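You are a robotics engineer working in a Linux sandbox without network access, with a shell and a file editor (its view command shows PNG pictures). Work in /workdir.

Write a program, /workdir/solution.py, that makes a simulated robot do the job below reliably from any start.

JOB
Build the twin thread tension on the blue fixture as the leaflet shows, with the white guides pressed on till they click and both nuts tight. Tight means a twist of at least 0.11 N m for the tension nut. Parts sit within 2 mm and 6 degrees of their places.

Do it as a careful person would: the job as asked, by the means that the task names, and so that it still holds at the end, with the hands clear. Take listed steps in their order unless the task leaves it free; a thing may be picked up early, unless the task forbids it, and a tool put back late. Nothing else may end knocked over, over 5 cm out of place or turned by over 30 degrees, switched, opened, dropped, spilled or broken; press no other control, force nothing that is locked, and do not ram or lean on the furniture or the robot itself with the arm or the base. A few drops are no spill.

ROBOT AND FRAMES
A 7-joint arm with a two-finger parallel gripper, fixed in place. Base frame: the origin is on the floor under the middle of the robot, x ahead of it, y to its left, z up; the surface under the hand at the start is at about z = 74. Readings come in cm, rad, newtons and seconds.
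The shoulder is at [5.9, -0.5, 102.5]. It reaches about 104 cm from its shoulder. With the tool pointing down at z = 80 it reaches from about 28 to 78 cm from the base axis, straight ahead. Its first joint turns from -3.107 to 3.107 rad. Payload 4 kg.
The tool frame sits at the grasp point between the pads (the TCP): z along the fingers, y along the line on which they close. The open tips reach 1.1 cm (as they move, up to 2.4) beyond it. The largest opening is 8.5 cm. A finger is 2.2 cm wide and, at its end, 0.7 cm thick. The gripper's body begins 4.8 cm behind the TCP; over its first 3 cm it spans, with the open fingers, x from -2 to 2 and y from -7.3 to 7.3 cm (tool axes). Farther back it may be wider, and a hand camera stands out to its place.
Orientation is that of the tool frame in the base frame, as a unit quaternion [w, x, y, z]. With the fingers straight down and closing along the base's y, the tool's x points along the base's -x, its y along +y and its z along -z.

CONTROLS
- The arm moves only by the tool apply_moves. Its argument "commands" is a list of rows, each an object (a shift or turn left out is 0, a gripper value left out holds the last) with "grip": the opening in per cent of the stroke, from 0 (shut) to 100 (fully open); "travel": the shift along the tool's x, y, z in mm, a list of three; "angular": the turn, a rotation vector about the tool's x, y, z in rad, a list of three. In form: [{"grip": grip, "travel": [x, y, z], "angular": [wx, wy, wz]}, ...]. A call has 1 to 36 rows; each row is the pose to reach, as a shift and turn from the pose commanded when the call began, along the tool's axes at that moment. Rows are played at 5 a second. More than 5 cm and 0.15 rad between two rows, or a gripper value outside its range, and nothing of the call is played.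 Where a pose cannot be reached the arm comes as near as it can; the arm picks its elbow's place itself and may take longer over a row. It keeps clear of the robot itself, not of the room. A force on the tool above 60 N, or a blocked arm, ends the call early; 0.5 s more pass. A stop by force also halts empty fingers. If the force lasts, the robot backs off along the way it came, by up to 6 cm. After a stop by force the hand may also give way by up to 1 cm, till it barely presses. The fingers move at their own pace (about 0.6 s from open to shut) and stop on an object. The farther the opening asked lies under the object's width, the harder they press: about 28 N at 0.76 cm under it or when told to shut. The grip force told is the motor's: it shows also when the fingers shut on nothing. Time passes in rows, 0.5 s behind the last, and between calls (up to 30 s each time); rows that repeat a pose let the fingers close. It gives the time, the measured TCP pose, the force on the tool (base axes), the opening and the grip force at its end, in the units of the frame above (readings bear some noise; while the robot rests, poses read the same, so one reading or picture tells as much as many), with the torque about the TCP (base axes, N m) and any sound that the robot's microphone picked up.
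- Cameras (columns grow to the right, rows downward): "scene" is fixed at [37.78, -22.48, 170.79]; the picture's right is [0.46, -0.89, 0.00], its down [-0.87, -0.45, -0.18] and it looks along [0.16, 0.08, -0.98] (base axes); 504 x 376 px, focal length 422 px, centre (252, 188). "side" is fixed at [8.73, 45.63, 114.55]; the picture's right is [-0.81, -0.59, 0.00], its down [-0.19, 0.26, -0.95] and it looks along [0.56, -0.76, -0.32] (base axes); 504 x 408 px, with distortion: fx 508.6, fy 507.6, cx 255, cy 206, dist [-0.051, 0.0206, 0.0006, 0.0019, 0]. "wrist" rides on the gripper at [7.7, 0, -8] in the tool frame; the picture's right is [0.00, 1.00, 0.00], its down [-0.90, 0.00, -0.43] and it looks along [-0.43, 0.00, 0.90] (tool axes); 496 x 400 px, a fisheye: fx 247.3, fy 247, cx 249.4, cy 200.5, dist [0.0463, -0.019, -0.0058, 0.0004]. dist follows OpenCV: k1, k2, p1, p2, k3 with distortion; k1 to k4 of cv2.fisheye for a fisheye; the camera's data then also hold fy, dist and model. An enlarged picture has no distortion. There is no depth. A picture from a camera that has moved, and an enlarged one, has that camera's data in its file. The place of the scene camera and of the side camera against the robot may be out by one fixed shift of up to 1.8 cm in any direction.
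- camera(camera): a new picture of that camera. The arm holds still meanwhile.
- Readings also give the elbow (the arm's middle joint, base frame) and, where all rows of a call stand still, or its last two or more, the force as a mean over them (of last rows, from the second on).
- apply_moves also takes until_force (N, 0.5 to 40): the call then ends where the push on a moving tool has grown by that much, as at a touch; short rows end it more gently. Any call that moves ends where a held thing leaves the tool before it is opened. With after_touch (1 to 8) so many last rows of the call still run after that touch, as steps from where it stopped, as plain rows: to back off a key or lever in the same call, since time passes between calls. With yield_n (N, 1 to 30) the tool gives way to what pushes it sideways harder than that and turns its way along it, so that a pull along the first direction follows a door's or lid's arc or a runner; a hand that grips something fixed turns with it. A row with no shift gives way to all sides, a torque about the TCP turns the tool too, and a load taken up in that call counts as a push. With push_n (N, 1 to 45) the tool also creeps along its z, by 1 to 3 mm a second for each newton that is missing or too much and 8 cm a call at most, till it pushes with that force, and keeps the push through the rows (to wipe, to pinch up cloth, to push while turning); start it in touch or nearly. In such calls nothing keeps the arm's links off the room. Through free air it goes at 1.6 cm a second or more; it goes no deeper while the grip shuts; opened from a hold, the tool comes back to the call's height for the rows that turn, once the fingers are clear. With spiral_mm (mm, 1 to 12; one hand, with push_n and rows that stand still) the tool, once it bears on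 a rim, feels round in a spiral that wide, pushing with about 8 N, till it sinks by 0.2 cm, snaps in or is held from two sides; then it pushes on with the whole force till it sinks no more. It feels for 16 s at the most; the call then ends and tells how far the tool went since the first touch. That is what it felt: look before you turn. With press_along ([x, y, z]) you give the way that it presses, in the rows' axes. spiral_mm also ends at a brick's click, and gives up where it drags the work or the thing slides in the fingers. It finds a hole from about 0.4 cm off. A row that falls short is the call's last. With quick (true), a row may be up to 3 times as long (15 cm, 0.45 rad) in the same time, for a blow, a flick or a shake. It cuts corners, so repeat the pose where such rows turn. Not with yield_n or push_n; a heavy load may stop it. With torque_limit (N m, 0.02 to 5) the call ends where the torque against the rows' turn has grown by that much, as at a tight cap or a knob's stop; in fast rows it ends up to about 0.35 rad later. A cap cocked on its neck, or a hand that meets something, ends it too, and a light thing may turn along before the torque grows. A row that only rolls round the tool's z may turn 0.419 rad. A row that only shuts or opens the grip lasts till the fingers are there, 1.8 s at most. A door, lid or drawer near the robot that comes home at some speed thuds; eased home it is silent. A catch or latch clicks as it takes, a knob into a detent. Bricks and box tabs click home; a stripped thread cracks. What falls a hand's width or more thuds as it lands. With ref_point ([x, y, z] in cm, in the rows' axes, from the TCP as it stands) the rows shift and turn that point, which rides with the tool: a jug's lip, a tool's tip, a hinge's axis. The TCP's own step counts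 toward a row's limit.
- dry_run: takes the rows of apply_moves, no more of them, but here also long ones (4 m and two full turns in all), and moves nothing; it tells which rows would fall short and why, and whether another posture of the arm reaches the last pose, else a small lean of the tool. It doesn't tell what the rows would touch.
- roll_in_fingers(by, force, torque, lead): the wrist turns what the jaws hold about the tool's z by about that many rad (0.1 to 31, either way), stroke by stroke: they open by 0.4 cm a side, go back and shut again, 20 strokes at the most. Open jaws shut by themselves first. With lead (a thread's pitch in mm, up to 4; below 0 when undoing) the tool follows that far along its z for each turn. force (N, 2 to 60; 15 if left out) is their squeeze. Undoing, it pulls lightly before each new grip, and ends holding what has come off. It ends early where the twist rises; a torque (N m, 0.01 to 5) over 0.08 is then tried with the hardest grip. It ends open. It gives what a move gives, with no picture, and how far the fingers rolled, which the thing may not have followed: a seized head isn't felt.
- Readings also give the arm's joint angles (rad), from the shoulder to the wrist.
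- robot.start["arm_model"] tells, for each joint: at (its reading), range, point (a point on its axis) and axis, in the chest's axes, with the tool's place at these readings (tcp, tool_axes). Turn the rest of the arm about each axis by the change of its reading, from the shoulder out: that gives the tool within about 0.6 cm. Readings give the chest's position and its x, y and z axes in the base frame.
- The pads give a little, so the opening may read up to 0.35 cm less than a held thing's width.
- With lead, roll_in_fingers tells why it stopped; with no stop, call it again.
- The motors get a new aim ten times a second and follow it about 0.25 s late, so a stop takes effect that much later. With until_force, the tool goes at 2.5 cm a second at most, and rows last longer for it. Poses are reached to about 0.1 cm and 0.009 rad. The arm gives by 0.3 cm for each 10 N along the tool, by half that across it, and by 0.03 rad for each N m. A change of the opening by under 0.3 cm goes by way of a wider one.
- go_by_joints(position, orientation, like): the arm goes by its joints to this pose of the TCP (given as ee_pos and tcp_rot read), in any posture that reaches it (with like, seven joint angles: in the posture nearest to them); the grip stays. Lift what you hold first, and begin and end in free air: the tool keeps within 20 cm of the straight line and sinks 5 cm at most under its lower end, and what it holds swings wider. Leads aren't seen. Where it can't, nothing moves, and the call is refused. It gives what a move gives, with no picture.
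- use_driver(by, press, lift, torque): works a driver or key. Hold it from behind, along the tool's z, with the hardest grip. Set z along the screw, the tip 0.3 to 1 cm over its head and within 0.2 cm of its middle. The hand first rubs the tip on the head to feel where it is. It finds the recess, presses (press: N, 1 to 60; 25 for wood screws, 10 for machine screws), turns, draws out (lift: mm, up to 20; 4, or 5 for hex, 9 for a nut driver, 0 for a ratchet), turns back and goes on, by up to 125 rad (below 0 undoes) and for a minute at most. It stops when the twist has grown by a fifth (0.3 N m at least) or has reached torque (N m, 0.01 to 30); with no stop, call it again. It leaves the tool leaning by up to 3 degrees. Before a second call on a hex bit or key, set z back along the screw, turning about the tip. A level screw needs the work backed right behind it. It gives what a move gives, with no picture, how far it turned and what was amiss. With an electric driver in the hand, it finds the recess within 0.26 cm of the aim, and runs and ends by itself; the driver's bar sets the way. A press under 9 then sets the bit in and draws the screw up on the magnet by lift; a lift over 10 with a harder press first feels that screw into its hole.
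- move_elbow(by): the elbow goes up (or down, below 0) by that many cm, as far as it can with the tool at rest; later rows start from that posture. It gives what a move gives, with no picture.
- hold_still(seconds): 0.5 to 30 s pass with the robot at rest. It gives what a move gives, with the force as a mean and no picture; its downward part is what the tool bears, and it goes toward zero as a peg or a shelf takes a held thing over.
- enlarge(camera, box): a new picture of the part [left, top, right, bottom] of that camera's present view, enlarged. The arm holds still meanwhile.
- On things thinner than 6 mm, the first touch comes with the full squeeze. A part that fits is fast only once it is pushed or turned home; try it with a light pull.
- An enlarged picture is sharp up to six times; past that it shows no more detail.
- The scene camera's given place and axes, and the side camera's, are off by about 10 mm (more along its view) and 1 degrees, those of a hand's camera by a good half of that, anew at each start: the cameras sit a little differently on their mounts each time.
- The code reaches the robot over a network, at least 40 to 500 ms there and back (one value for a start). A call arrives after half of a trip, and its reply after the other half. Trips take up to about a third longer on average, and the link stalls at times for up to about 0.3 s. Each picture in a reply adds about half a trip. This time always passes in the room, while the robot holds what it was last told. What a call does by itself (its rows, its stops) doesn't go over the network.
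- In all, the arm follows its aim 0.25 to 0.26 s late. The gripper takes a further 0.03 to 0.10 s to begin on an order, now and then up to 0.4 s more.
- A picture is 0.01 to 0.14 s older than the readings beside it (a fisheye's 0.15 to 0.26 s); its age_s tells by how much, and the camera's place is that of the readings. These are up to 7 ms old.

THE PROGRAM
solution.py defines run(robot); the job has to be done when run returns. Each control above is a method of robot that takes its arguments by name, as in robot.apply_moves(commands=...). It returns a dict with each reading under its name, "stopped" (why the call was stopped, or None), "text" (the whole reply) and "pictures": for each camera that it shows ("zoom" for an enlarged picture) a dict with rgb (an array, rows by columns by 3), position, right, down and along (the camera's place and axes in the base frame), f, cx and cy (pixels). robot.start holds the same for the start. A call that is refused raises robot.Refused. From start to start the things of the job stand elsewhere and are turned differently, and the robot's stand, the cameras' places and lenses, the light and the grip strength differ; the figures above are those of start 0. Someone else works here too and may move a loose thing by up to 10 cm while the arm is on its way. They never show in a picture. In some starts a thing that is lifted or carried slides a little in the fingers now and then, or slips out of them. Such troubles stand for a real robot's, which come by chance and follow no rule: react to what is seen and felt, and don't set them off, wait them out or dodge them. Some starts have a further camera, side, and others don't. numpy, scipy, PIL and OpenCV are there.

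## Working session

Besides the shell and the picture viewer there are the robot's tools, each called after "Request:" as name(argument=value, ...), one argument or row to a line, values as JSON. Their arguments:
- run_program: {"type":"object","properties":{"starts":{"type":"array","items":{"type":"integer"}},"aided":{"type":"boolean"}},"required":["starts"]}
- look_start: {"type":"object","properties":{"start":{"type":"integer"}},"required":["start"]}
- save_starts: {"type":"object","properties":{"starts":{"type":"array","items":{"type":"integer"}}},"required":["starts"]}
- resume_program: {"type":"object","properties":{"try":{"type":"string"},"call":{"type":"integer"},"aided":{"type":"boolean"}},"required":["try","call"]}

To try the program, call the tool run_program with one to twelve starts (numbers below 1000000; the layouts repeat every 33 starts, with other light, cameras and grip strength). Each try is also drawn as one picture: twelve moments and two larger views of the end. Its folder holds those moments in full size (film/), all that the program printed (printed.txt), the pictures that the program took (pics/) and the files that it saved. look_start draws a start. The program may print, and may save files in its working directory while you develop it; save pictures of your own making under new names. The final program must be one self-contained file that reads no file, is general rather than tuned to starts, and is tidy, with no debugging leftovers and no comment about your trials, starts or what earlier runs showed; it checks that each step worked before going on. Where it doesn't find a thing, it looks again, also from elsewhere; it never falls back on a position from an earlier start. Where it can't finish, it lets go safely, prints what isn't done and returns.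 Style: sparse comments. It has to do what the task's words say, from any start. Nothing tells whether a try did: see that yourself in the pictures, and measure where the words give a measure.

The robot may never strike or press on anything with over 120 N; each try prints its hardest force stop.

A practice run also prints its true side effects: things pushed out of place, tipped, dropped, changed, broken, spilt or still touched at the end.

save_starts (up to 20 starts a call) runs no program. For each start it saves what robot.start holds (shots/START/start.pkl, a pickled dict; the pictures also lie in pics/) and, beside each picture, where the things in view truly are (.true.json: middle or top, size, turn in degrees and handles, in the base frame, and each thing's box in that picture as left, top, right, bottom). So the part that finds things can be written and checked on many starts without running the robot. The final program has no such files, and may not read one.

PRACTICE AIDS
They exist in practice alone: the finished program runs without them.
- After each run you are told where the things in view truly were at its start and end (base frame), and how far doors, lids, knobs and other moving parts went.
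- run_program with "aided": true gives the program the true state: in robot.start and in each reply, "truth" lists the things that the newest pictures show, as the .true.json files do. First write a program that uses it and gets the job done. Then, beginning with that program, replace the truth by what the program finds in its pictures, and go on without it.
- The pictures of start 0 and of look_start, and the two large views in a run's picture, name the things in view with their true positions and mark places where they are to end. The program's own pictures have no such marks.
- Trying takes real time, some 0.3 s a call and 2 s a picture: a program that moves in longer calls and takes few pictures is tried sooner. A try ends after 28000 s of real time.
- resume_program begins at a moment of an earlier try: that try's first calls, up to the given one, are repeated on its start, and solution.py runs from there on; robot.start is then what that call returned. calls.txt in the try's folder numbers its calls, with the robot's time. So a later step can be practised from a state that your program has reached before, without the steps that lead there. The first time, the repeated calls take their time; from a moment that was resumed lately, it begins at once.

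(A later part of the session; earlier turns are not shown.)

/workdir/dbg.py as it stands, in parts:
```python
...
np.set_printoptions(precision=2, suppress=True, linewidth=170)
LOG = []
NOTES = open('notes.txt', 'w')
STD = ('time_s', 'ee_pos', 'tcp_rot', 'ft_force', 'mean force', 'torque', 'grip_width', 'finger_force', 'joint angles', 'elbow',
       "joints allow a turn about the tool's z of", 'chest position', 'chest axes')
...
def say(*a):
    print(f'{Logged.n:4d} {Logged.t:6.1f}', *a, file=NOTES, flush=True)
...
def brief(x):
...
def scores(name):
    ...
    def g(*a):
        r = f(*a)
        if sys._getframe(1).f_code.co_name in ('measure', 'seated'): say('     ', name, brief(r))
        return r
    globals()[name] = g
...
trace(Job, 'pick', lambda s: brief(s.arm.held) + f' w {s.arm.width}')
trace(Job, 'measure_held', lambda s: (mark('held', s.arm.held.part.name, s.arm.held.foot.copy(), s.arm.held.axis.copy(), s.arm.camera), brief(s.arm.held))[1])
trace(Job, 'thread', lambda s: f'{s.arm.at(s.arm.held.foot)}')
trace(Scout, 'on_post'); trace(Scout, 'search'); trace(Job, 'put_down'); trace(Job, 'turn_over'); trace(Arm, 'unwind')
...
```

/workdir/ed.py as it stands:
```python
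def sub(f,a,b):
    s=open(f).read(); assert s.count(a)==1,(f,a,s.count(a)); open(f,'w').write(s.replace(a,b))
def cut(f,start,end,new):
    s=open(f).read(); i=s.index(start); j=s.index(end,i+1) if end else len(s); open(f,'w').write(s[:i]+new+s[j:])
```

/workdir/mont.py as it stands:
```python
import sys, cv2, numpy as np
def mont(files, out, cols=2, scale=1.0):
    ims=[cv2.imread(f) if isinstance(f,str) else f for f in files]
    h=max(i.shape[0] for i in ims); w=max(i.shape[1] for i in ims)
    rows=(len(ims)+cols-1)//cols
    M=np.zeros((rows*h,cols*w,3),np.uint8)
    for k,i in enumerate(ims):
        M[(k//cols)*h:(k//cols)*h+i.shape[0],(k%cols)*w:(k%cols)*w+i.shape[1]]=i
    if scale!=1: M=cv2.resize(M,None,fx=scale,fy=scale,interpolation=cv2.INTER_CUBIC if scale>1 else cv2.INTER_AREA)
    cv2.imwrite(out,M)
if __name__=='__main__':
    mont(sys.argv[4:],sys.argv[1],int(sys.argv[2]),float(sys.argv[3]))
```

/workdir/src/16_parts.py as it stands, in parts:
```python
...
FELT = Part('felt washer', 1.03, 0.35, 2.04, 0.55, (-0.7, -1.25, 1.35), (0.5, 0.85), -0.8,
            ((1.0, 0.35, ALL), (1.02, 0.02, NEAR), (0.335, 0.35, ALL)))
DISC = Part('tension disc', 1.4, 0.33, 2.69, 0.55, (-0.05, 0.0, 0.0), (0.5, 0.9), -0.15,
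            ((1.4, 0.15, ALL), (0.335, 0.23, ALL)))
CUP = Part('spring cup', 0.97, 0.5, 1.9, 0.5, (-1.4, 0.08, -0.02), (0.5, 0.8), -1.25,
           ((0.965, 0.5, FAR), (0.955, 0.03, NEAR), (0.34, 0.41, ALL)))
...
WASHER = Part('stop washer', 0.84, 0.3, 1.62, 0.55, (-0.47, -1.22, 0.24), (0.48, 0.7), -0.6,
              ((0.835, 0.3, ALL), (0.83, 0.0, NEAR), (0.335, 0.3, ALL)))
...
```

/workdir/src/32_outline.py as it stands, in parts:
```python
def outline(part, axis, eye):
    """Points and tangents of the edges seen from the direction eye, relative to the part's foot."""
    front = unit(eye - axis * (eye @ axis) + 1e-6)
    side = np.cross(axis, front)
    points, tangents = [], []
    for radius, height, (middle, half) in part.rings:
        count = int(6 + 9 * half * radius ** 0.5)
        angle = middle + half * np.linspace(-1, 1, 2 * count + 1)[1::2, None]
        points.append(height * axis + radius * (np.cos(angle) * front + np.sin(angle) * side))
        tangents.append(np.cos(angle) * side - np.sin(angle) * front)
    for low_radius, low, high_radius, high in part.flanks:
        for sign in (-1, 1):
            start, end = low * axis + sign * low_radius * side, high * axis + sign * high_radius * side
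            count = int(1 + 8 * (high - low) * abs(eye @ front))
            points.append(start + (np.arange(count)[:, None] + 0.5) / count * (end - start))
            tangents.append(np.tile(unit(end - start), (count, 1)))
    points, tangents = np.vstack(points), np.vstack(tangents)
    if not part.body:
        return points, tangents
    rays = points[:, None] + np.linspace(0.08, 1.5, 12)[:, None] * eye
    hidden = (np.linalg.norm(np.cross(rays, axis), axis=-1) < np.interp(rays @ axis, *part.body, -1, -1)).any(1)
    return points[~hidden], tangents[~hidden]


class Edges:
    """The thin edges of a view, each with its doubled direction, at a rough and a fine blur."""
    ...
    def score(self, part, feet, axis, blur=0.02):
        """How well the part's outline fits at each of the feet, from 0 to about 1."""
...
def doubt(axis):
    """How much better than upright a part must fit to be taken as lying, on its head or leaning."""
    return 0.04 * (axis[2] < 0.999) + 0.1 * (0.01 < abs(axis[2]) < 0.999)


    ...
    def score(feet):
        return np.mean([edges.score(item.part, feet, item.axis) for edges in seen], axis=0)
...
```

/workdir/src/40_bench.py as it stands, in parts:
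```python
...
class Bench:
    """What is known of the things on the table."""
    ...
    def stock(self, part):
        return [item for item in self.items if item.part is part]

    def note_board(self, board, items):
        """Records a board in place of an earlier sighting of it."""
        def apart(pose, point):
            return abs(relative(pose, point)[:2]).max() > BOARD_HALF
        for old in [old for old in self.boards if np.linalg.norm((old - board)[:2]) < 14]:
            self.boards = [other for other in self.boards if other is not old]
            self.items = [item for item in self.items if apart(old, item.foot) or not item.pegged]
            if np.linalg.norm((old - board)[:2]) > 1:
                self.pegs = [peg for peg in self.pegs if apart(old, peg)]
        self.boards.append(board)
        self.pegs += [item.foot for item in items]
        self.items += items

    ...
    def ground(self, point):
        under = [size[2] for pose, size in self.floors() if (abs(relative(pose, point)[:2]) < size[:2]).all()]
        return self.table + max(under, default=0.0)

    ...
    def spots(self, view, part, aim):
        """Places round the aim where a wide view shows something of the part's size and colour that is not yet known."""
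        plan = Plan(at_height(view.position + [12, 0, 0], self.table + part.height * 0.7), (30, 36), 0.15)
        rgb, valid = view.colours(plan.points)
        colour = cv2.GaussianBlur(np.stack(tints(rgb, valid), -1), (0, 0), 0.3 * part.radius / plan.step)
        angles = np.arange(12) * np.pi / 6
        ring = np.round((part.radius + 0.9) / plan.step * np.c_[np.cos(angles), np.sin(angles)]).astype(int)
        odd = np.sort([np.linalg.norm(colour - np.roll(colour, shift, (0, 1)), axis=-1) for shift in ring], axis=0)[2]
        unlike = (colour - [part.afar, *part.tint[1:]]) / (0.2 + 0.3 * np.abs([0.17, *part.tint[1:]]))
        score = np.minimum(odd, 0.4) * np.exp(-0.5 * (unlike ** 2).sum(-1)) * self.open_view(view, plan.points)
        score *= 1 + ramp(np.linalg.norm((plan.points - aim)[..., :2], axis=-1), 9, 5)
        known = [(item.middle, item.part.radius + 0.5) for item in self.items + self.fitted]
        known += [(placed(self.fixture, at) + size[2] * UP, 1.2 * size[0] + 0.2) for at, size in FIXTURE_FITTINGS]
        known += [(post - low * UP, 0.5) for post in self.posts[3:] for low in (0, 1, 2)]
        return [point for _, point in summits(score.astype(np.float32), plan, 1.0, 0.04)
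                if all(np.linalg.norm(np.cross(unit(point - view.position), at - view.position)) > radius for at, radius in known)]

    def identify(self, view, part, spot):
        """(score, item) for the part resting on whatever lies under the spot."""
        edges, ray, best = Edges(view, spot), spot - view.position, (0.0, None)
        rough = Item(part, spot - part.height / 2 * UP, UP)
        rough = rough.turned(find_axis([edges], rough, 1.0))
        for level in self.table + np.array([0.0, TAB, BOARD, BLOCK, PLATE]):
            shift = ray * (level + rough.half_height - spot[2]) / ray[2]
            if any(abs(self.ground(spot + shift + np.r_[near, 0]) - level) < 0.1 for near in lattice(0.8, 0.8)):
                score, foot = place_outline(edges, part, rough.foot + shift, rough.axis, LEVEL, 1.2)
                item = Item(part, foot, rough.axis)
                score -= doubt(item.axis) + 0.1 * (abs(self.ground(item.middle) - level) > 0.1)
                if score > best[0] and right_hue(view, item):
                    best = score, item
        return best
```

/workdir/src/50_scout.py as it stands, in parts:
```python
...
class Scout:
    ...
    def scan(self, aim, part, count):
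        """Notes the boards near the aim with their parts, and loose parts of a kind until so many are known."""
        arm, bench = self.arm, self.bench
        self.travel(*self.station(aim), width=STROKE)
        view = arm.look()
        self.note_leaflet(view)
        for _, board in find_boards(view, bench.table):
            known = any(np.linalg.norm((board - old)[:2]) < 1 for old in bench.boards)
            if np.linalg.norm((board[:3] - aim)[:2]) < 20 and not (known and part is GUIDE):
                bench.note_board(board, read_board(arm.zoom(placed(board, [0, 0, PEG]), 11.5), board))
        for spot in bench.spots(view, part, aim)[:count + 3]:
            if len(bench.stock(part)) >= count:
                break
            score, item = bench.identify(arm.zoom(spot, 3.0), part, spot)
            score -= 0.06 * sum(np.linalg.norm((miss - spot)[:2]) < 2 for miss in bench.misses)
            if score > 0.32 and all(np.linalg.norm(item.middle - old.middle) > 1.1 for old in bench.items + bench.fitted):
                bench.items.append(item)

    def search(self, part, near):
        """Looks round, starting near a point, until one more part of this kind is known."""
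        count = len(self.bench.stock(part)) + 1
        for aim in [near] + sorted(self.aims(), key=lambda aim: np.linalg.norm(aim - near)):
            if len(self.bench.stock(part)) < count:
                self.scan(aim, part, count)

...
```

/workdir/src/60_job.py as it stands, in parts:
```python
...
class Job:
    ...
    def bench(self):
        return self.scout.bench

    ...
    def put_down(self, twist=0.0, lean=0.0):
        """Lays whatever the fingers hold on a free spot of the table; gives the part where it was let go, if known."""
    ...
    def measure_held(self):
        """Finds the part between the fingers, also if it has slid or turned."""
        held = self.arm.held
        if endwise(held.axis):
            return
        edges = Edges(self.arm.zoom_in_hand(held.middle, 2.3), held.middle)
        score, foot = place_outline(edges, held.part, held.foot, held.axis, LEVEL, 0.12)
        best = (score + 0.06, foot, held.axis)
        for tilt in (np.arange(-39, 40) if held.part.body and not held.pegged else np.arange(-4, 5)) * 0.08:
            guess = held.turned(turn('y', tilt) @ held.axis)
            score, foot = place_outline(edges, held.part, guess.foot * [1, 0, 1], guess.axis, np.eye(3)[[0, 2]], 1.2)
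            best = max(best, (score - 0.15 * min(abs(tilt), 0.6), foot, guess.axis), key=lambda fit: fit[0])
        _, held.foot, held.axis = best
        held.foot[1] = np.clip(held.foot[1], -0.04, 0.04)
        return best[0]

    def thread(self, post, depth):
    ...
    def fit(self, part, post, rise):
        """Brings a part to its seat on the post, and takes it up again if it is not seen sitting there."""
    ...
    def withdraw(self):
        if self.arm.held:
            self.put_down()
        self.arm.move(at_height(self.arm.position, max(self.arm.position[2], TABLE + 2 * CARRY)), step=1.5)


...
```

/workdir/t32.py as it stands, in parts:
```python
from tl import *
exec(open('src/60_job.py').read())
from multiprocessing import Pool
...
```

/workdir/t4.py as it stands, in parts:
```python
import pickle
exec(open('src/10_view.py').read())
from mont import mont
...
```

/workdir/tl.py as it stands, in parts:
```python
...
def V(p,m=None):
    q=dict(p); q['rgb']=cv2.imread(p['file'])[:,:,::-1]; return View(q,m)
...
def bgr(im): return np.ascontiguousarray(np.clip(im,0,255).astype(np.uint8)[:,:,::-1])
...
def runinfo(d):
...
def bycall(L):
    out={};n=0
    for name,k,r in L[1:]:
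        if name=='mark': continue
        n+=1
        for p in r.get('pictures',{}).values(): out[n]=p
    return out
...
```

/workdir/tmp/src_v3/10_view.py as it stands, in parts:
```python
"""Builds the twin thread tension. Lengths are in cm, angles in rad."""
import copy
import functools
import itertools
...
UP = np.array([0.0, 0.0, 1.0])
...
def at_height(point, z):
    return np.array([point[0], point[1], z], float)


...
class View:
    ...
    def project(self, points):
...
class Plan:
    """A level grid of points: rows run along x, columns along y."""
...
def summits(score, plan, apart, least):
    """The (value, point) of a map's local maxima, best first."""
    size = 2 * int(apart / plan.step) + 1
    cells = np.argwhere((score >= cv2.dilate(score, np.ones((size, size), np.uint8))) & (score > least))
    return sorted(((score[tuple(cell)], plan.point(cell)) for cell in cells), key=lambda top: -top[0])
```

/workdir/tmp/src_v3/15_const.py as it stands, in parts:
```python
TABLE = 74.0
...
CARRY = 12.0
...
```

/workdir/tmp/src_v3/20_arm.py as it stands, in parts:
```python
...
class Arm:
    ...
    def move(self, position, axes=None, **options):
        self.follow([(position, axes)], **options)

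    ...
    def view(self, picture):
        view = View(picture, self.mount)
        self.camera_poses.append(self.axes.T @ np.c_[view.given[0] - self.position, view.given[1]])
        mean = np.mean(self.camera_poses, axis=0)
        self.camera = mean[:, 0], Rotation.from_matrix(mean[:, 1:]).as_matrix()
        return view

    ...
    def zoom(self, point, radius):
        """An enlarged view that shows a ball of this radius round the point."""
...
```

Request:
run_program(
  starts=[0,1,2,3,4,5],
)

```text
start 0: the program ran to its end; ended at 870 s after 506 calls; force stops 0; side effects: none; picture: runs/020_start0/film.png
truly, at the start (base frame, cm): felt washer middle [59.5, 6.7, 76.6], turned -104.0 degrees; felt washer middle [60.8, 12.1, 76.6], turned -104.0 degrees; tension disc middle [63.6, -0.1, 76.6], turned -104.0 degrees; tension disc middle [64.9, 5.4, 76.6], turned -104.0 degrees; tension disc middle [66.2, 10.8, 76.6], turned -104.0 degrees; tension disc middle [58.2, 1.2, 76.6], turned -104.0 degrees; spring cup middle [52.9, -38.9, 76.6], turned -109.0 degrees; spring cup middle [54.8, -33.6, 76.6], turned -109.0 degrees; tension spring middle [56.4, -46.1, 77.1], turned -109.0 degrees; tension spring middle [58.2, -40.8, 77.1], turned -109.0 degrees; stop washer middle [60.1, -35.5, 76.5], turned -109.0 degrees; stop washer middle [51.1, -44.2, 76.5], turned -109.0 degrees; thread guide middle [49.0, 6.6, 74.9], turned -50.0 degrees; thread guide middle [49.6, 0.3, 74.9], turned -4.0 degrees; thread guide middle [67.3, -16.5, 74.9], turned -156.0 degrees; tension nut middle [63.5, -42.6, 77.1], turned -109.0 degrees
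truly, at the end (base frame, cm): felt washer middle [57.8, -8.5, 77.8], turned -112.0 degrees; felt washer middle [57.2, -18.1, 77.6], turned -140.0 degrees; tension disc middle [57.2, -18.1, 77.9], turned -124.0 degrees; tension disc middle [57.2, -18.1, 78.2], turned -130.0 degrees; tension disc middle [66.2, 10.8, 76.6], turned -104.0 degrees; tension disc middle [58.9, 0.9, 76.5], turned -122.0 degrees; spring cup middle [57.2, -18.1, 78.6], turned -122.0 degrees; spring cup middle [53.9, -26.0, 74.2], turned -140.0 degrees; tension spring middle [57.2, -18.1, 79.5], turned -83.0 degrees; tension spring middle [63.4, -28.5, 74.7], turned -119.0 degrees; stop washer middle [59.6, -26.1, 74.1], turned 68.0 degrees; stop washer middle [57.2, -18.0, 80.4], turned -84.0 degrees; thread guide middle [49.0, 6.6, 74.9], turned -50.0 degrees; thread guide middle [49.6, 0.3, 74.9], turned -4.0 degrees; thread guide middle [67.3, -16.5, 74.9], turned -156.0 degrees; tension nut middle [57.2, -18.1, 81.2], turned -109.0 degrees
The twin thread tension is built: the guides have clicked and both nuts are tight.

start 1: the program ran to its end; ended at 833 s after 445 calls; force stops 0; side effects: none; picture: runs/020_start1/film.png
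truly, at the start (base frame, cm): felt washer middle [54.2, 11.8, 76.6], turned -107.0 degrees; felt washer middle [55.9, 17.2, 76.6], turned -107.0 degrees; tension disc middle [57.9, 4.8, 76.6], turned -107.0 degrees; tension disc middle [59.6, 10.2, 76.6], turned -107.0 degrees; tension disc middle [61.2, 15.5, 76.6], turned -107.0 degrees; tension disc middle [52.6, 6.5, 76.6], turned -107.0 degrees; spring cup middle [58.7, -35.5, 76.6], turned -110.0 degrees; spring cup middle [60.6, -30.3, 76.6], turned -110.0 degrees; tension spring middle [62.0, -42.7, 77.1], turned -110.0 degrees; tension spring middle [63.9, -37.5, 77.1], turned -110.0 degrees; stop washer middle [65.9, -32.2, 76.5], turned -110.0 degrees; stop washer middle [56.7, -40.8, 76.5], turned -110.0 degrees; thread guide middle [66.0, -10.5, 74.9], turned 126.0 degrees; thread guide middle [67.0, -15.9, 74.9], turned -104.0 degrees; thread guide middle [59.8, 23.9, 74.9], turned 123.0 degrees; tension nut middle [69.2, -39.4, 77.1], turned -110.0 degrees
truly, at the end (base frame, cm): felt washer middle [54.7, 6.0, 75.6], turned -109.0 degrees; felt washer middle [57.2, -13.1, 77.6], turned -136.0 degrees; tension disc middle [57.2, -13.1, 77.9], turned -119.0 degrees; tension disc middle [57.3, 5.2, 76.6], turned -152.0 degrees; tension disc middle [57.2, -13.1, 78.2], turned -139.0 degrees; tension disc middle [52.6, 6.5, 76.6], turned -107.0 degrees; spring cup middle [57.2, -13.1, 78.6], turned -94.0 degrees; spring cup middle [60.1, -27.5, 75.6], turned -123.0 degrees; tension spring middle [57.2, -13.1, 79.5], turned -91.0 degrees; tension spring middle [62.3, -14.7, 74.8], turned -82.0 degrees; stop washer middle [63.2, -26.3, 74.1], turned 44.0 degrees; stop washer middle [57.2, -13.1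, 80.4], turned -88.0 degrees; thread guide middle [66.0, -10.5, 74.9], turned 126.0 degrees; thread guide middle [67.7, -14.8, 74.6], turned -33.0 degrees; thread guide middle [59.8, 23.9, 74.9], turned 123.0 degrees; tension nut middle [69.2, -39.4, 77.1], turned -110.0 degrees
The twin thread tension is built: the guides have clicked and both nuts are tight.

start 2: the program ran to its end; ended at 687 s after 352 calls; force stops 0; side effects: none; picture: runs/020_start2/film.png
truly, at the start (base frame, cm): felt washer middle [56.7, 14.0, 76.6], turned -96.0 degrees; felt washer middle [57.3, 19.6, 76.6], turned -96.0 degrees; tension disc middle [61.6, 7.8, 76.6], turned -96.0 degrees; tension disc middle [62.2, 13.4, 76.6], turned -96.0 degrees; tension disc middle [62.8, 19.0, 76.6], turned -96.0 degrees; tension disc middle [56.1, 8.5, 76.6], turned -96.0 degrees; spring cup middle [56.3, -32.4, 76.6], turned -119.0 degrees; spring cup middle [59.0, -27.5, 76.6], turned -119.0 degrees; tension spring middle [58.5, -40.0, 77.1], turned -119.0 degrees; tension spring middle [61.2, -35.1, 77.1], turned -119.0 degrees; stop washer middle [63.9, -30.2, 76.5], turned -119.0 degrees; stop washer middle [53.6, -37.3, 76.5], turned -119.0 degrees; thread guide middle [84.1, 16.2, 74.9], turned 73.0 degrees; thread guide middle [62.7, 26.5, 74.9], turned -5.0 degrees; thread guide middle [79.8, 5.0, 74.9], turned -126.0 degrees; tension nut middle [66.1, -37.8, 77.1], turned -119.0 degrees
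truly, at the end (base frame, cm): felt washer middle [59.4, 2.2, 74.5], turned 147.0 degrees; felt washer middle [62.2, -13.1, 77.6], turned -130.0 degrees; tension disc middle [62.2, -13.1, 77.9], turned -115.0 degrees; tension disc middle [62.2, -13.1, 78.2], turned -122.0 degrees; tension disc middle [62.8, 19.0, 76.6], turned -96.0 degrees; tension disc middle [59.5, -3.8, 77.6], turned -89.0 degrees; spring cup middle [62.2, -13.1, 78.6], turned -105.0 degrees; spring cup middle [57.9, -21.6, 74.2], turned -8.0 degrees; tension spring middle [62.2, -13.1, 79.5], turned -99.0 degrees; tension spring middle [64.8, -28.3, 76.1], turned -149.0 degrees; stop washer middle [56.4, -31.3, 76.1], turned -105.0 degrees; thread guide middle [84.1, 16.2, 74.9], turned 73.0 degrees; thread guide middle [62.7, 26.5, 74.9], turned -5.0 degrees; thread guide middle [79.8, 5.0, 74.9], turned -126.0 degrees; tension nut middle [62.2, -13.1, 81.2], turned -117.0 degrees; tension nut middle [66.5, -26.0, 74.7], turned -132.0 degrees
The twin thread tension is built: the guides have clicked and both nuts are tight.

start 3: the program ran to its end; ended at 900 s after 435 calls; force stops 0; side effects: none; picture: runs/020_start3/film.png
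truly, at the start (base frame, cm): felt washer middle [60.9, 2.7, 76.6], turned -89.0 degrees; felt washer middle [60.9, 8.3, 76.6], turned -89.0 degrees; tension disc middle [66.6, -2.9, 76.6], turned -89.0 degrees; tension disc middle [66.5, 2.7, 76.6], turned -89.0 degrees; tension disc middle [66.5, 8.3, 76.6], turned -89.0 degrees; tension disc middle [61.0, -2.9, 76.6], turned -89.0 degrees; spring cup middle [45.8, -45.1, 76.6], turned -93.0 degrees; spring cup middle [46.2, -39.5, 76.6], turned -93.0 degrees; tension spring middle [51.1, -51.1, 77.1], turned -93.0 degrees; tension spring middle [51.4, -45.5, 77.1], turned -93.0 degrees; stop washer middle [51.8, -39.9, 76.5], turned -93.0 degrees; stop washer middle [45.5, -50.7, 76.5], turned -93.0 degrees; thread guide middle [50.7, 12.7, 74.9], turned 160.0 degrees; thread guide middle [65.4, -19.5, 74.9], turned -165.0 degrees; thread guide middle [49.4, 5.1, 74.9], turned -171.0 degrees; tension nut middle [57.0, -45.8, 77.1], turned -93.0 degrees
truly, at the end (base frame, cm): felt washer middle [59.3, -8.2, 74.2], turned -74.0 degrees; felt washer middle [57.2, -23.1, 77.6], turned -116.0 degrees; tension disc middle [65.9, -4.6, 76.7], turned 23.0 degrees; tension disc middle [57.2, -23.1, 78.2], turned -109.0 degrees; tension disc middle [66.7, 7.8, 76.6], turned -88.0 degrees; tension disc middle [57.2, -23.1, 77.9], turned -109.0 degrees; spring cup middle [57.2, -23.1, 78.6], turned -74.0 degrees; spring cup middle [49.3, -35.2, 74.2], turned -92.0 degrees; tension spring middle [57.2, -23.1, 79.5], turned -74.0 degrees; tension spring middle [53.3, -37.4, 76.1], turned -94.0 degrees; stop washer middle [57.2, -23.2, 80.4], turned -141.0 degrees; stop washer middle [47.3, -41.7, 76.2], turned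 -129.0 degrees; thread guide middle [50.7, 12.7, 74.9], turned 160.0 degrees; thread guide middle [65.4, -19.5, 74.9], turned -165.0 degrees; thread guide middle [49.4, 5.1, 74.9], turned -171.0 degrees; tension nut middle [57.2, -23.1, 81.2], turned -95.0 degrees
The twin thread tension is built: the guides have clicked and both nuts are tight.

start 4: the program ran to its end; ended at 715 s after 370 calls; force stops 0; side effects: none; picture: runs/020_start4/film.png
truly, at the start (base frame, cm): felt washer middle [59.8, 22.5, 76.6], turned -88.0 degrees; felt washer middle [59.6, 28.1, 76.6], turned -88.0 degrees; tension disc middle [65.5, 17.1, 76.6], turned -88.0 degrees; tension disc middle [65.4, 22.7, 76.6], turned -88.0 degrees; tension disc middle [65.2, 28.3, 76.6], turned -88.0 degrees; tension disc middle [59.9, 16.9, 76.6], turned -88.0 degrees; spring cup middle [55.9, -32.9, 76.6], turned -63.0 degrees; spring cup middle [53.3, -27.9, 76.6], turned -63.0 degrees; tension spring middle [63.4, -35.4, 77.1], turned -63.0 degrees; tension spring middle [60.8, -30.4, 77.1], turned -63.0 degrees; stop washer middle [58.3, -25.4, 76.5], turned -63.0 degrees; stop washer middle [58.4, -37.9, 76.5], turned -63.0 degrees; thread guide middle [49.3, 18.4, 74.9], turned 127.0 degrees; thread guide middle [52.7, 5.5, 74.9], turned 92.0 degrees; thread guide middle [74.7, 22.5, 74.9], turned -173.0 degrees; tension nut middle [65.8, -27.9, 77.1], turned -63.0 degrees
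truly, at the end (base frame, cm): felt washer middle [58.3, 7.9, 74.2], turned -88.0 degrees; felt washer middle [57.2, -8.1, 77.6], turned -126.0 degrees; tension disc middle [62.5, 7.7, 74.2], turned -74.0 degrees; tension disc middle [57.2, -8.1, 78.2], turned -117.0 degrees; tension disc middle [65.2, 28.3, 76.6], turned -88.0 degrees; tension disc middle [57.2, -8.1, 77.9], turned -111.0 degrees; spring cup middle [55.9, -32.9, 76.6], turned -63.0 degrees; spring cup middle [57.2, -8.1, 78.6], turned -45.0 degrees; tension spring middle [57.2, -8.1, 79.5], turned -36.0 degrees; tension spring middle [59.2, -19.8, 74.7], turned -40.0 degrees; stop washer middle [58.2, -23.9, 75.5], turned -53.0 degrees; thread guide middle [49.3, 18.4, 74.9], turned 127.0 degrees; thread guide middle [52.7, 5.5, 74.9], turned 92.0 degrees; thread guide middle [74.7, 22.5, 74.9], turned -173.0 degrees; tension nut middle [57.2, -8.1, 81.2], turned -63.0 degrees; tension nut middle [63.3, -15.7, 75.0], turned -17.0 degrees
The twin thread tension is built: the guides have clicked and both nuts are tight.

start 5: the program ran to its end; ended at 869 s after 515 calls; force stops 0; side effects: none; picture: runs/020_start5/film.png
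truly, at the start (base frame, cm): felt washer middle [58.7, 14.0, 76.6], turned -90.0 degrees; felt washer middle [58.7, 19.6, 76.6], turned -90.0 degrees; tension disc middle [64.3, 8.4, 76.6], turned -90.0 degrees; tension disc middle [64.3, 14.0, 76.6], turned -90.0 degrees; tension disc middle [64.3, 19.6, 76.6], turned -90.0 degrees; tension disc middle [58.7, 8.4, 76.6], turned -90.0 degrees; spring cup middle [56.4, -39.1, 76.6], turned -75.0 degrees; spring cup middle [55.0, -33.7, 76.6], turned -75.0 degrees; tension spring middle [63.3, -43.1, 77.1], turned -75.0 degrees; tension spring middle [61.8, -37.7, 77.1], turned -75.0 degrees; stop washer middle [60.4, -32.3, 76.5], turned -75.0 degrees; stop washer middle [57.8, -44.5, 76.5], turned -75.0 degrees; thread guide middle [60.3, 2.6, 74.9], turned -51.0 degrees; thread guide middle [56.7, 26.1, 74.9], turned 25.0 degrees; thread guide middle [69.6, 0.8, 74.9], turned -5.0 degrees; tension nut middle [67.2, -36.3, 77.1], turned -75.0 degrees
truly, at the end (base frame, cm): felt washer middle [57.9, 3.2, 74.2], turned -86.0 degrees; felt washer middle [57.2, -13.1, 77.6], turned -122.0 degrees; tension disc middle [62.8, 3.6, 74.2], turned -69.0 degrees; tension disc middle [57.2, -13.1, 78.2], turned -114.0 degrees; tension disc middle [64.3, 19.6, 76.6], turned -90.0 degrees; tension disc middle [57.2, -13.1, 77.9], turned -110.0 degrees; spring cup middle [56.4, -39.1, 76.6], turned -75.0 degrees; spring cup middle [57.2, -13.1, 78.6], turned -50.0 degrees; tension spring middle [57.2, -13.1, 79.5], turned -49.0 degrees; tension spring middle [59.7, -27.9, 74.7], turned -77.0 degrees; stop washer middle [60.1, -28.9, 75.5], turned -86.0 degrees; thread guide middle [60.3, 2.6, 74.9], turned -51.0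 degrees; thread guide middle [56.7, 26.1, 74.9], turned 25.0 degrees; thread guide middle [69.6, 0.8, 74.9], turned -5.0 degrees; tension nut middle [67.2, -36.3, 77.1], turned -75.0 degrees; tension nut middle [57.2, -13.1, 81.2], turned -98.0 degrees
The twin thread tension is built: the guides have clicked and both nuts are tight.
```

```bash
cd /workdir; cat > t39.py <<'E'
import sys,re
for d in sys.argv[1:]:
    print('==',d); cur=None
    for l in open(d+'/notes.txt'):
        b=l[12:].rstrip()
        if b.startswith('DROP'): cur=l[:5]+b[:90]; n=0; ids=[]; last=''
        elif cur and b.startswith('identify'):
            m=re.search(r'-> \(([\d.]+) (.*)\)',b); ids.append(m.group(1)); 
            if float(m.group(1))>.32: last+=f' @{l[:5].strip()} '+m.group(2)
        elif cur and b.startswith('scan'): n+=1; ids.append('|')
        elif cur and b.startswith('search'): print(re.sub(r' 0\.\d+ \[',' [',cur),'scans',n,' '.join(ids)[:60],last[:200]); cur=None
E
python3 t39.py runs/020_*
```

```text
== runs/020_start0
  55 DROP felt washer [57.83 -8.07 84.21] scans 2 | 0.49 |  @73 <felt washer [57.96 -8.47 77.34] >
 126 DROP tension disc [58.13  0.31 83.97] scans 10 0.06 0.07 0.11 0.18 0.15 0.14 | 0.08 0.07 0.07 0.17 0.00 0.1 
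 324 DROP spring cup [ 56.09 -25.73  83.75] scans 1 0.56 |  @339 <spring cup [ 53.9  -26.04  73.94] >
 368 DROP spring [ 57.75 -27.47  84.02] scans 1 0.42 |  @383 <spring [ 58.47 -25.75  74.82] [0.01 1.   0.  ]>
 414 DROP stop washer [ 58.4  -25.7   84.18] scans 1 0.22 0.75 |  @431 <stop washer [ 59.6  -26.16  73.94] >
 462 DROP nut [ 62.16 -29.59  83.74] scans 1 0.51 |  @477 <nut [58.81  0.65 77.  ] [-0.32  0.76 -0.57]>
== runs/020_start1
  55 DROP felt washer [54.77  6.06 84.09] scans 1 0.52 |  @70 <felt washer [54.58  6.07 75.44] >
 123 DROP tension disc [59.02  4.85 84.33] scans 6 0.16 0.13 0.00 0.00 0.26 0.00 | 0.07 0.00 0.00 0.09 0.16 0.0  @217 <tension disc [57.91  4.83 75.44] >
 248 DROP spring cup [ 59.97 -27.55  84.39] scans 1 0.62 |  @263 <spring cup [ 59.98 -27.43  75.44] >
 298 DROP spring [ 60.11 -24.53  84.28] scans 1 0.34 |  @313 <spring [ 57.26 -20.33  74.92] [0.98 0.19 0.  ]>
 348 DROP stop washer [ 63.87 -27.36  84.11] scans 1 0.79 |  @363 <stop washer [ 63.07 -26.23  74.04] >
 398 DROP nut [ 65.45 -25.72  84.08] scans 1 0.65 |  @413 <nut [ 57.94 -23.01  74.04] >
== runs/020_start2
  56 DROP felt washer [59.6  -0.4  84.04] scans 1 0.47 |  @71 <felt washer [59.27  2.25 74.  ] >
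 123 DROP tension disc [59.44 -3.75 84.05] scans 1 0.87 |  @138 <tension disc [59.34 -3.81 77.4 ] >
 170 DROP spring cup [ 60.16 -22.34  83.97] scans 1 0.68 |  @185 <spring cup [ 57.81 -21.54  74.  ] >
 214 DROP spring [ 61.71 -22.05  84.02] scans 1 0.62 |  @229 <spring [ 64.81 -28.26  75.4 ] >
 259 DROP stop washer [ 55.86 -31.09  84.16] scans 1 0.53 |  @274 <stop washer [ 56.39 -31.22  75.4 ] >
 308 DROP nut [ 66.5  -25.97  83.79] scans 1 0.68 |  @323 <nut [ 66.42 -25.97  74.  ] >
== runs/020_start3
  56 DROP felt washer [59.45 -8.22 84.18] scans 1 0.62 |  @71 <felt washer [59.28 -8.14 74.02] >
 124 DROP tension disc [66.1  -4.16 84.11] scans 1 | 
 178 DROP spring cup [ 48.97 -35.52  84.42] scans 1 0.68 |  @193 <spring cup [ 49.31 -35.15  74.02] >
 228 DROP spring [ 53.1  -37.37  83.96] scans 1 0.60 |  @243 <spring [ 52.66 -37.08  76.82] >
 279 DROP stop washer [ 51.92 -36.4   83.9 ] scans 5 0.00 0.24 0.00 0.26 0.15 | 0.00 0.12 0.00 0.00 0.00 | 0.00 0  @358 <stop washer [ 46.23 -39.22  75.42] >
 390 DROP nut [ 57.62 -40.11  83.8 ] scans 1 0.46 |  @405 <nut [ 75.4  -34.44  75.11] [-0.36  0.93  0.  ]>
== runs/020_start4
  54 DROP felt washer [58.25  7.92 84.31] scans 1 0.54 |  @69 <felt washer [58.29  7.86 74.  ] >
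 121 DROP tension disc [62.65  8.21 83.94] scans 1 0.09 0.00 0.77 |  @140 <tension disc [62.59  8.2  74.  ] >
 187 DROP spring cup [ 54.29 -21.77  83.99] scans 1 0.67 |  @202 <spring cup [ 54.3 -21.7  74. ] >
 237 DROP spring [ 58.95 -19.9   84.06] scans 1 0.65 |  @252 <spring [ 58.91 -19.7   75.4 ] >
 280 DROP stop washer [ 58.16 -23.87  84.1 ] scans 1 0.81 |  @295 <stop washer [ 58.15 -23.89  75.4 ] >
 325 DROP nut [ 60.42 -16.    83.95] scans 1 0.54 |  @340 <nut [ 62.98 -16.36  75.09] [0.4  0.92 0.  ]>
== runs/020_start5
  56 DROP felt washer [57.89  3.2  83.99] scans 1 0.59 |  @71 <felt washer [57.78  3.1  73.97] >
 124 DROP tension disc [62.88  3.75 84.01] scans 10 0.18 0.18 0.08 0.11 0.13 0.15 | 0.08 0.09 0.08 0.08 0.17 0.3 
 321 DROP spring cup [ 55.89 -27.18  83.71] scans 1 0.63 |  @336 <spring cup [ 55.07 -27.54  73.97] >
 371 DROP spring [ 59.8  -27.85  84.06] scans 1 0.72 |  @386 <spring [ 59.34 -27.55  75.37] >
 416 DROP stop washer [ 60.03 -28.94  83.92] scans 1 0.60 |  @431 <stop washer [ 60.04 -28.86  75.37] >
 463 DROP nut [ 60.64 -20.74  84.08] scans 1 0.70 |  @478 <nut [ 53.45 -27.33  73.97] >
```

```bash
cd /workdir; cat > t40.py <<'E'
from tl import *
ims=[]
for d,call,part,true in (('020_start0',140,DISC,[58.9,.9]),('020_start1',137,DISC,[57.3,5.2]),('020_start5',138,DISC,[62.8,3.6]),('020_start4',135,DISC,[62.5,7.7]),('020_start3',293,WASHER,[47.3,-41.7]),('020_start3',138,DISC,[65.9,-4.6])):
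    d='runs/'+d; L,mount,fx=runinfo(d); P=bycall(L)
    c=min((c for c in P if 'wrist' in P[c]['file']),key=lambda c:abs(c-call)); view=V(P[c],mount)
    plan = Plan(at_height(view.position + [12, 0, 0], fx[2] + part.height * 0.7), (30, 36), 0.15)
    t=time.time(); e=Edges(view,np.r_[true,74.]); shape=np.array([e.score(part,row-0.7*part.height*UP,UP,0.05) for row in plan.points]); 
    print(d,c,round(time.time()-t,1),' '.join(f'{v:.2f}'+('*' if np.linalg.norm(p[:2]-true)<2.5 else '') for v,p in summits(shape.astype(np.float32),plan,1.0,0.1)[:14]))
    u=view.project(np.r_[true,74.5]).astype(int); im=bgr(view.rgb)[max(u[1]-50,0):u[1]+50,max(u[0]-50,0):u[0]+50]
    ims.append(cv2.resize(im,(300,300),interpolation=cv2.INTER_CUBIC))
cv2.imwrite('tmp/m.png',np.hstack(ims))
E
python3 t40.py
```

```text
runs/020_start0 137 3.5 0.48 0.47 0.44 0.43 0.36 0.34 0.34 0.31 0.31* 0.30 0.29 0.28 0.26 0.26
runs/020_start1 134 3.7 0.47 0.45 0.40 0.40 0.33 0.33 0.32 0.32 0.32 0.31 0.30 0.30 0.29 0.29
runs/020_start5 135 3.6 0.56 0.53 0.45 0.40 0.37 0.35* 0.32 0.31 0.29 0.27 0.25 0.25 0.24 0.24
runs/020_start4 132 3.2 0.49 0.49* 0.49 0.42 0.35 0.33 0.32 0.29 0.26 0.25 0.25 0.25 0.25 0.24
runs/020_start3 290 4.0 0.62 0.62 0.48 0.43 0.43* 0.40 0.40 0.39 0.38 0.38 0.34 0.34 0.32 0.31*
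runs/020_start3 135 3.5 0.52 0.51* 0.46 0.40 0.40 0.35 0.33 0.32 0.30 0.30 0.29 0.28 0.28 0.28
```

View /workdir/tmp/m.png

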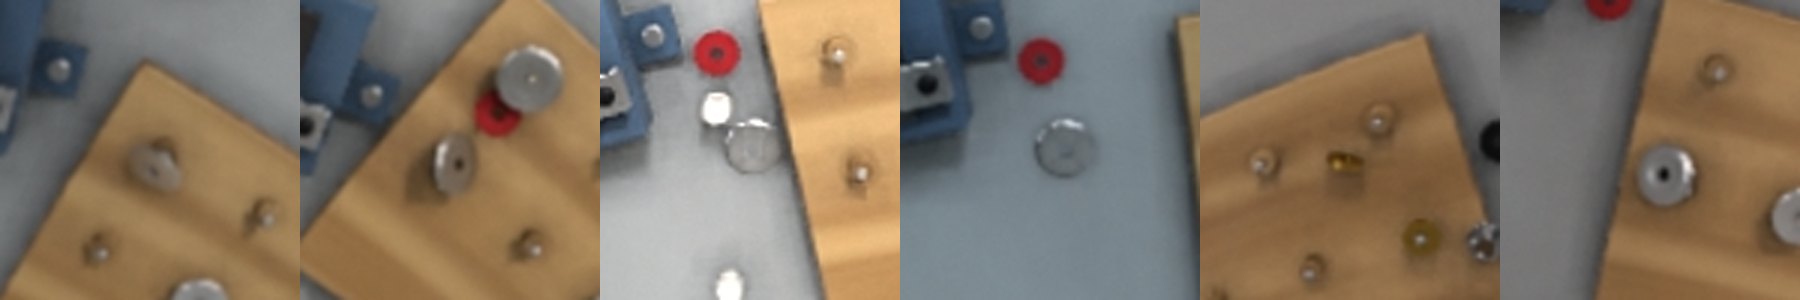

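```bash
cd /workdir; grep -l -i "left the tool\|Slipped\|thud" runs/01[0-8]_*/notes.txt; grep -h -i "left the tool\|Slipped\|thud" runs/01[0-8]_*/notes.txt | cut -c1-200; python3 summ.py runs/016_* runs/017_* | grep -v "^==" | cut -c1-200 | head -60
```

```text
    109  188.9 pick <guide [74.27 -4.38 74.  ] > () -> False None w 2.28
    115  196.3 measure <guide [74.21 -4.43 74.  ] > [74.21 -4.43 86.  ] # 2.27 -> False 
    115  196.3 pick <guide [74.21 -4.43 74.  ] > (grasp(yaw 0.34 lean -0.00 [0.   0.   2.84] 2.27)) -> False None w 4.98
    120  204.2 search guide [74.21 -4.43 74.  ] -> None 
     59   75.0 pick <guide [60.5  -8.31 74.01] > () -> False None w 2.28
     65   81.9 measure <guide [60.47 -8.31 74.01] > [60.29 -8.72 86.01] # 2.27 -> False 
     65   81.9 pick <guide [60.47 -8.31 74.01] > (grasp(yaw 1.16 lean -0.00 [-0.45  0.    2.84] 2.27)) -> False None w 5.0
    119  164.6 search guide [ 54.44 -13.77  78.18] -> None 
   HELD  107  175.1 measure_held  -> 0.55 <guide [ 0.3  -0.03  2.75] [-0.24 -0.   -0.97]> was [0.14, 0.0, 2.75]
     58   81.1 pick <guide [ 66.4  -16.28  74.02] > () -> False None w 2.28
     64   87.3 measure <guide [ 66.34 -16.26  74.02] > [ 66.34 -16.26  86.02] # 2.27 -> False 
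     64   87.3 pick <guide [ 66.34 -16.26  74.02] > (grasp(yaw 0.14 lean -0.00 [0.   0.   2.84] 2.27)) -> False None w 5.02
   HELD   78  114.0 measure_held  -> 0.50 <guide [0.05 0.03 3.31] [-0.47 -0.   -0.88]> was [0.02, -0.0, 3.31]
    118  180.0 search guide [54.36 -8.76 78.19] -> None 
   HELD  171  271.2 measure_held  -> 0.56 <felt washer [-0.04  0.    1.96] > was [0.02, -0.0, 1.96]
     84  127.3 pick <guide [49.59  0.24 74.07] > () -> False None w 2.26
     90  133.7 measure <guide [49.62  0.24 74.07] > [49.62  0.24 86.07] # 2.27 -> False 
     90  133.7 pick <guide [49.62  0.24 74.07] > (grasp(yaw -0.38 lean -0.00 [0.   0.   2.84] 2.27)) -> False None w 5.01
    120  181.9 search guide [54.46 -8.85 78.24] -> None 
    369  575.0 search stop washer [ 57.24 -16.86  81.58] -> None 
    105  155.9 measure <guide [70.9  20.36 74.02] > [70.9  20.36 86.02] # 2.27 -> False 
    105  155.9 pick <guide [70.9  20.36 74.02] > () -> False None w 5.01
    119  172.9 search guide [70.9  20.36 74.02] -> None 
   HELD  134  198.1 measure_held  -> 0.39 <guide [0.87 0.   2.4 ] [-0.12 -0.   -0.99]> was [0.06, -0.0, 3.13]
   HELD  146  231.4 measure_held  -> 0.48 <guide [0.88 0.01 2.4 ] [-0.12 -0.   -0.99]> was [0.87, 0.0, 2.4]
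   HELD  154  257.7 measure_held  -> 0.42 <guide [0.88 0.02 2.4 ] [-0.12 -0.   -0.99]> was [0.88, 0.01, 2.4]
   HELD  160  277.1 measure_held  -> 0.45 <guide [0.88 0.01 2.4 ] [-0.12 -0.   -0.99]> was [0.88, 0.02, 2.4]
   HELD  169  298.3 measure_held  -> 0.45 <guide [0.87 0.01 2.4 ] [-0.12 -0.   -0.99]> was [0.88, 0.01, 2.4]
   HELD  178  320.8 measure_held  -> 0.48 <guide [0.87 0.01 2.4 ] [-0.12 -0.   -0.99]> was [0.87, 0.01, 2.4]
   HELD  186  347.1 measure_held  -> 0.47 <guide [0.89 0.01 2.4 ] [-0.12 -0.   -0.99]> was [0.87, 0.01, 2.4]
   HELD  199  370.8 measure_held  -> 0.45 <guide [0.84 0.01 2.4 ] [-0.12 -0.   -0.99]> was [0.89, 0.01, 2.4]
   HELD  208  398.9 measure_held  -> 0.47 <guide [0.84 0.01 2.4 ] [-0.12 -0.   -0.99]> was [0.84, 0.01, 2.4]
    213  422.3 thread [54.42 -8.78 78.19] 0.45 !! Trouble('the guide does not go over its post')
    217  433.8 put_down  -> None 
     82  125.8 pick <guide [55.23  0.07 73.96] > () -> False None w 2.25
     95  151.3 pick <guide [55.22  0.18 74.56] > (grasp(yaw 1.61 lean 0.24 [0.66 0.   2.84] 2.27)) -> False None w 2.26
    107  177.3 pick <guide [55.22  0.18 74.56] > (grasp(yaw 1.61 lean 0.24 [0.66 0.   2.84] 2.27) grasp(yaw 1.76 lean -0.00 [0.45 0.   2.84] 2.27)) -> False None w 2.3
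    118  201.4 pick <guide [55.2   0.19 74.56] > (grasp(yaw 1.61 lean 0.24 [0.66 0.   2.84] 2.27) grasp(yaw 1.76 lean -0.00 [0.45 0.   2.84] 2.27) grasp(yaw 1.61 lean 0.24 [0.66 0.   2.84] 2.27)) -> F
    129  226.2 pick <guide [55.2   0.19 74.56] > (grasp(yaw 1.61 lean 0.24 [0.66 0.   2.84] 2.27) grasp(yaw 1.76 lean -0.00 [0.45 0.   2.84] 2.27) grasp(yaw 1.61 lean 0.24 [0.66 0.   2.84] 2.27) grasp
    140  251.3 pick <guide [55.21  0.2  74.56] > (grasp(yaw 1.61 lean 0.24 [0.66 0.   2.84] 2.27) grasp(yaw 1.76 lean -0.00 [0.45 0.   2.84] 2.27) grasp(yaw 1.61 lean 0.24 [0.66 0.   2.84] 2.27) grasp
    152  277.7 pick <guide [55.19  0.18 74.56] > (grasp(yaw 1.61 lean 0.24 [0.66 0.   2.84] 2.27) grasp(yaw 1.76 lean -0.00 [0.45 0.   2.84] 2.27) grasp(yaw 1.61 lean 0.24 [0.66 0.   2.84] 2.27) grasp
    164  304.2 pick <guide [55.22  0.19 74.56] > (grasp(yaw 1.61 lean 0.24 [0.66 0.   2.84] 2.27) grasp(yaw 1.76 lean -0.00 [0.45 0.   2.84] 2.27) grasp(yaw 1.61 lean 0.24 [0.66 0.   2.84] 2.27) grasp
    176  331.2 pick <guide [55.21  0.21 74.56] > (grasp(yaw 1.61 lean 0.24 [0.66 0.   2.84] 2.27) grasp(yaw 1.76 lean -0.00 [0.45 0.   2.84] 2.27) grasp(yaw 1.61 lean 0.24 [0.66 0.   2.84] 2.27) grasp
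    188  358.4 pick <guide [55.21  0.19 74.56] > (grasp(yaw 1.61 lean 0.24 [0.66 0.   2.84] 2.27) grasp(yaw 1.76 lean -0.00 [0.45 0.   2.84] 2.27) grasp(yaw 1.61 lean 0.24 [0.66 0.   2.84] 2.27) grasp
     10   15.9     apply_moves [60.55 37.04 88.36] F [0.1, 0.5, -0.7] w 8.54 out of reach, approached as far as the arm can: row 7 (row 7: joint 4 at its end (1 is at the shoulder); short by 1.0 cm an
     10   15.4     apply_moves [69.29 -9.69 88.24] F [-0.4, -0.4, -0.6] w 8.53 out of reach, approached as far as the arm can: row 7 (row 7: the arm is stretched; short by 0.3 cm and 0.035 rad)
     82  117.7 pick <guide [61.8  15.25 73.97] > () -> False None w 2.27
     88  123.7 measure <guide [61.85 15.18 73.97] > [61.85 15.18 85.97] # 2.27 -> False 
     88  123.7 pick <guide [61.85 15.18 73.97] > (grasp(yaw 0.67 lean -0.00 [0.   0.   2.84] 2.27)) -> False None w 4.99
    117  168.6 search guide [64.4  -3.79 78.14] -> None 
    104  148.6 measure <guide [66.49 19.61 74.  ] > [66.6  20.04 86.  ] # 2.27 -> False 
    104  148.6 pick <guide [66.49 19.61 74.  ] > () -> False None w 4.97
    109  155.2 search guide [66.49 19.61 74.  ] -> None 
   HELD  135  193.7 measure_held  -> 0.50 <guide [-0.11 -0.03  3.11] > was [0.04, 0.0, 3.11]
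   HELD  145  210.5 measure_held  -> 0.50 <guide [-0.11 -0.03  3.11] > was [-0.11, -0.03, 3.11]
   HELD  154  225.8 measure_held  -> 0.47 <guide [-0.11 -0.03  3.11] > was [-0.11, -0.03, 3.11]
    164  243.1 on_post guide [54.43 -8.83 78.17] [54.43 -8.83 77.4 ] -> None 
    169  249.7 search guide [54.42 -8.91 80.58] -> None 
   HELD  183  271.7 measure_held  -> 0.53 <guide [-0.01 -0.03  2.92] > was [-0.0, -0.0, 2.92]
   HELD  192  287.4 measure_held  -> 0.57 <guide [-0.01 -0.02  2.92] > was [-0.01, -0.03, 2.92]
```

```bash
cd /workdir; cat > /tmp/e2.py <<'E'
import sys; sys.path.insert(0,'/workdir')
from ed import *
f='src/40_bench.py'
sub(f,"""        unlike = (colour""","""        if not part.body:
            edges = Edges(view, plan.centre)
            odd = np.maximum(odd, [edges.score(part, row - 0.7 * part.height * UP, UP, 0.05) - 0.1 for row in plan.points])
        unlike = (colour""")
sub(f,"""                score -= doubt(item.axis) + 0.1 * (abs(self.ground(item.middle) - level) > 0.1)
""","""                score -= doubt(item.axis) + 0.1 * (abs(self.ground(item.middle) - level) > 0.1)
                score -= 0.06 * sum(np.linalg.norm((miss - item.middle)[:2]) < 2 for miss in self.misses)
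""")
sub(f,"""    def note_board(self""","""    def is_new(self, item):
        return all(np.linalg.norm(item.middle - old.middle) > 1.1 for old in self.items + self.fitted)

    def note_board(self""")
f='src/50_scout.py'
cut(f,"        for spot in bench.spots(view, part, aim)","    def search(","""        spots = bench.spots(view, part, aim)[:count + 3] if len(bench.stock(part)) < count else []
        for score, item in sorted((bench.identify(arm.zoom(spot, 3.0), part, spot) for spot in spots), key=lambda fit: -fit[0]):
            if score > 0.32 and len(bench.stock(part)) < count and bench.is_new(item):
                bench.items.append(item)

""")
f='src/60_job.py'
sub(f,"""        held.foot[1] = np.clip(held.foot[1], -0.04, 0.04)
        return best[0]
""","""        held.foot[1] = np.clip(held.foot[1], -0.04, 0.04)
""")
sub(f,"""        if self.arm.held:
            self.put_down()
        self.arm.move(at_height(self.arm.position, max(self.arm.position[2], TABLE + 2 * CARRY)), step=1.5)
""","""        \"\"\"Lays down what is still held and lifts the hand clear.\"\"\"
        arm = self.arm
        if arm.held:
            with contextlib.suppress(Trouble, arm.robot.Refused):
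                self.put_down()
        arm.held = None
        arm.move(at_height(arm.position, max(arm.position[2], TABLE + 2 * CARRY)), step=1.5)
""")
sub('src/10_view.py',"import copy\n","import contextlib\nimport copy\n")
sub('dbg.py',"('measure', 'seated'): say('     ', name, brief(r))","('measure', 'seated'): say('     ', name, brief(r))\n        if sys._getframe(1).f_code.co_name == 'measure_held': HELD_SCORES.append(r[0])")
sub('dbg.py',"LOG = []\n","LOG = []\nHELD_SCORES = []\n")
sub('dbg.py',"brief(s.arm.held))[1])\ntrace(Job, 'thread'","f'{max(HELD_SCORES, default=0):.2f} ' + brief(s.arm.held), HELD_SCORES.clear())[1])\ntrace(Job, 'thread'")
sub('summ.py',"r'-> ([\\d.]+) <[a-z ]+","r'-> (?:None )?([\\d.]+) <[a-z ]+")
E
python3 /tmp/e2.py; ./build.sh dbg.py; cat > t41.py <<'E'
from tl import *
for d,call,part,true in (('020_start5',138,DISC,[62.8,3.6]),('020_start4',135,DISC,[62.5,7.7]),('019_start0',300,DISC,[60,-10]),('020_start3',293,WASHER,[47.3,-41.7]),('020_start5',66,FELT,[57.8,3.1]),('020_start5',332,CUP,[55,-27.5])):
    d='runs/'+d; L,mount,fx=runinfo(d); P=bycall(L)
    c=min((c for c in P if 'wrist' in P[c]['file']),key=lambda c:abs(c-call)); view=V(P[c],mount)
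    b=Bench(fx); t=time.time()
    print(d,c,''.join('*' if np.linalg.norm(p[:2]-true)<2.5 else '.' for p in b.spots(view,part,np.r_[true,84.]+[1,1,0])),round(time.time()-t,1))
E
python3 t41.py
```

```text
runs/020_start5 135 *.....................*.......*.............................................................. 4.2
runs/020_start4 132 *............................................................................................... 4.1
runs/019_start0 344 *.................................................................................... 4.8
runs/020_start3 290 *................*..................... 4.2
runs/020_start5 67 *... 4.2
runs/020_start5 332 **............................... 3.2
```

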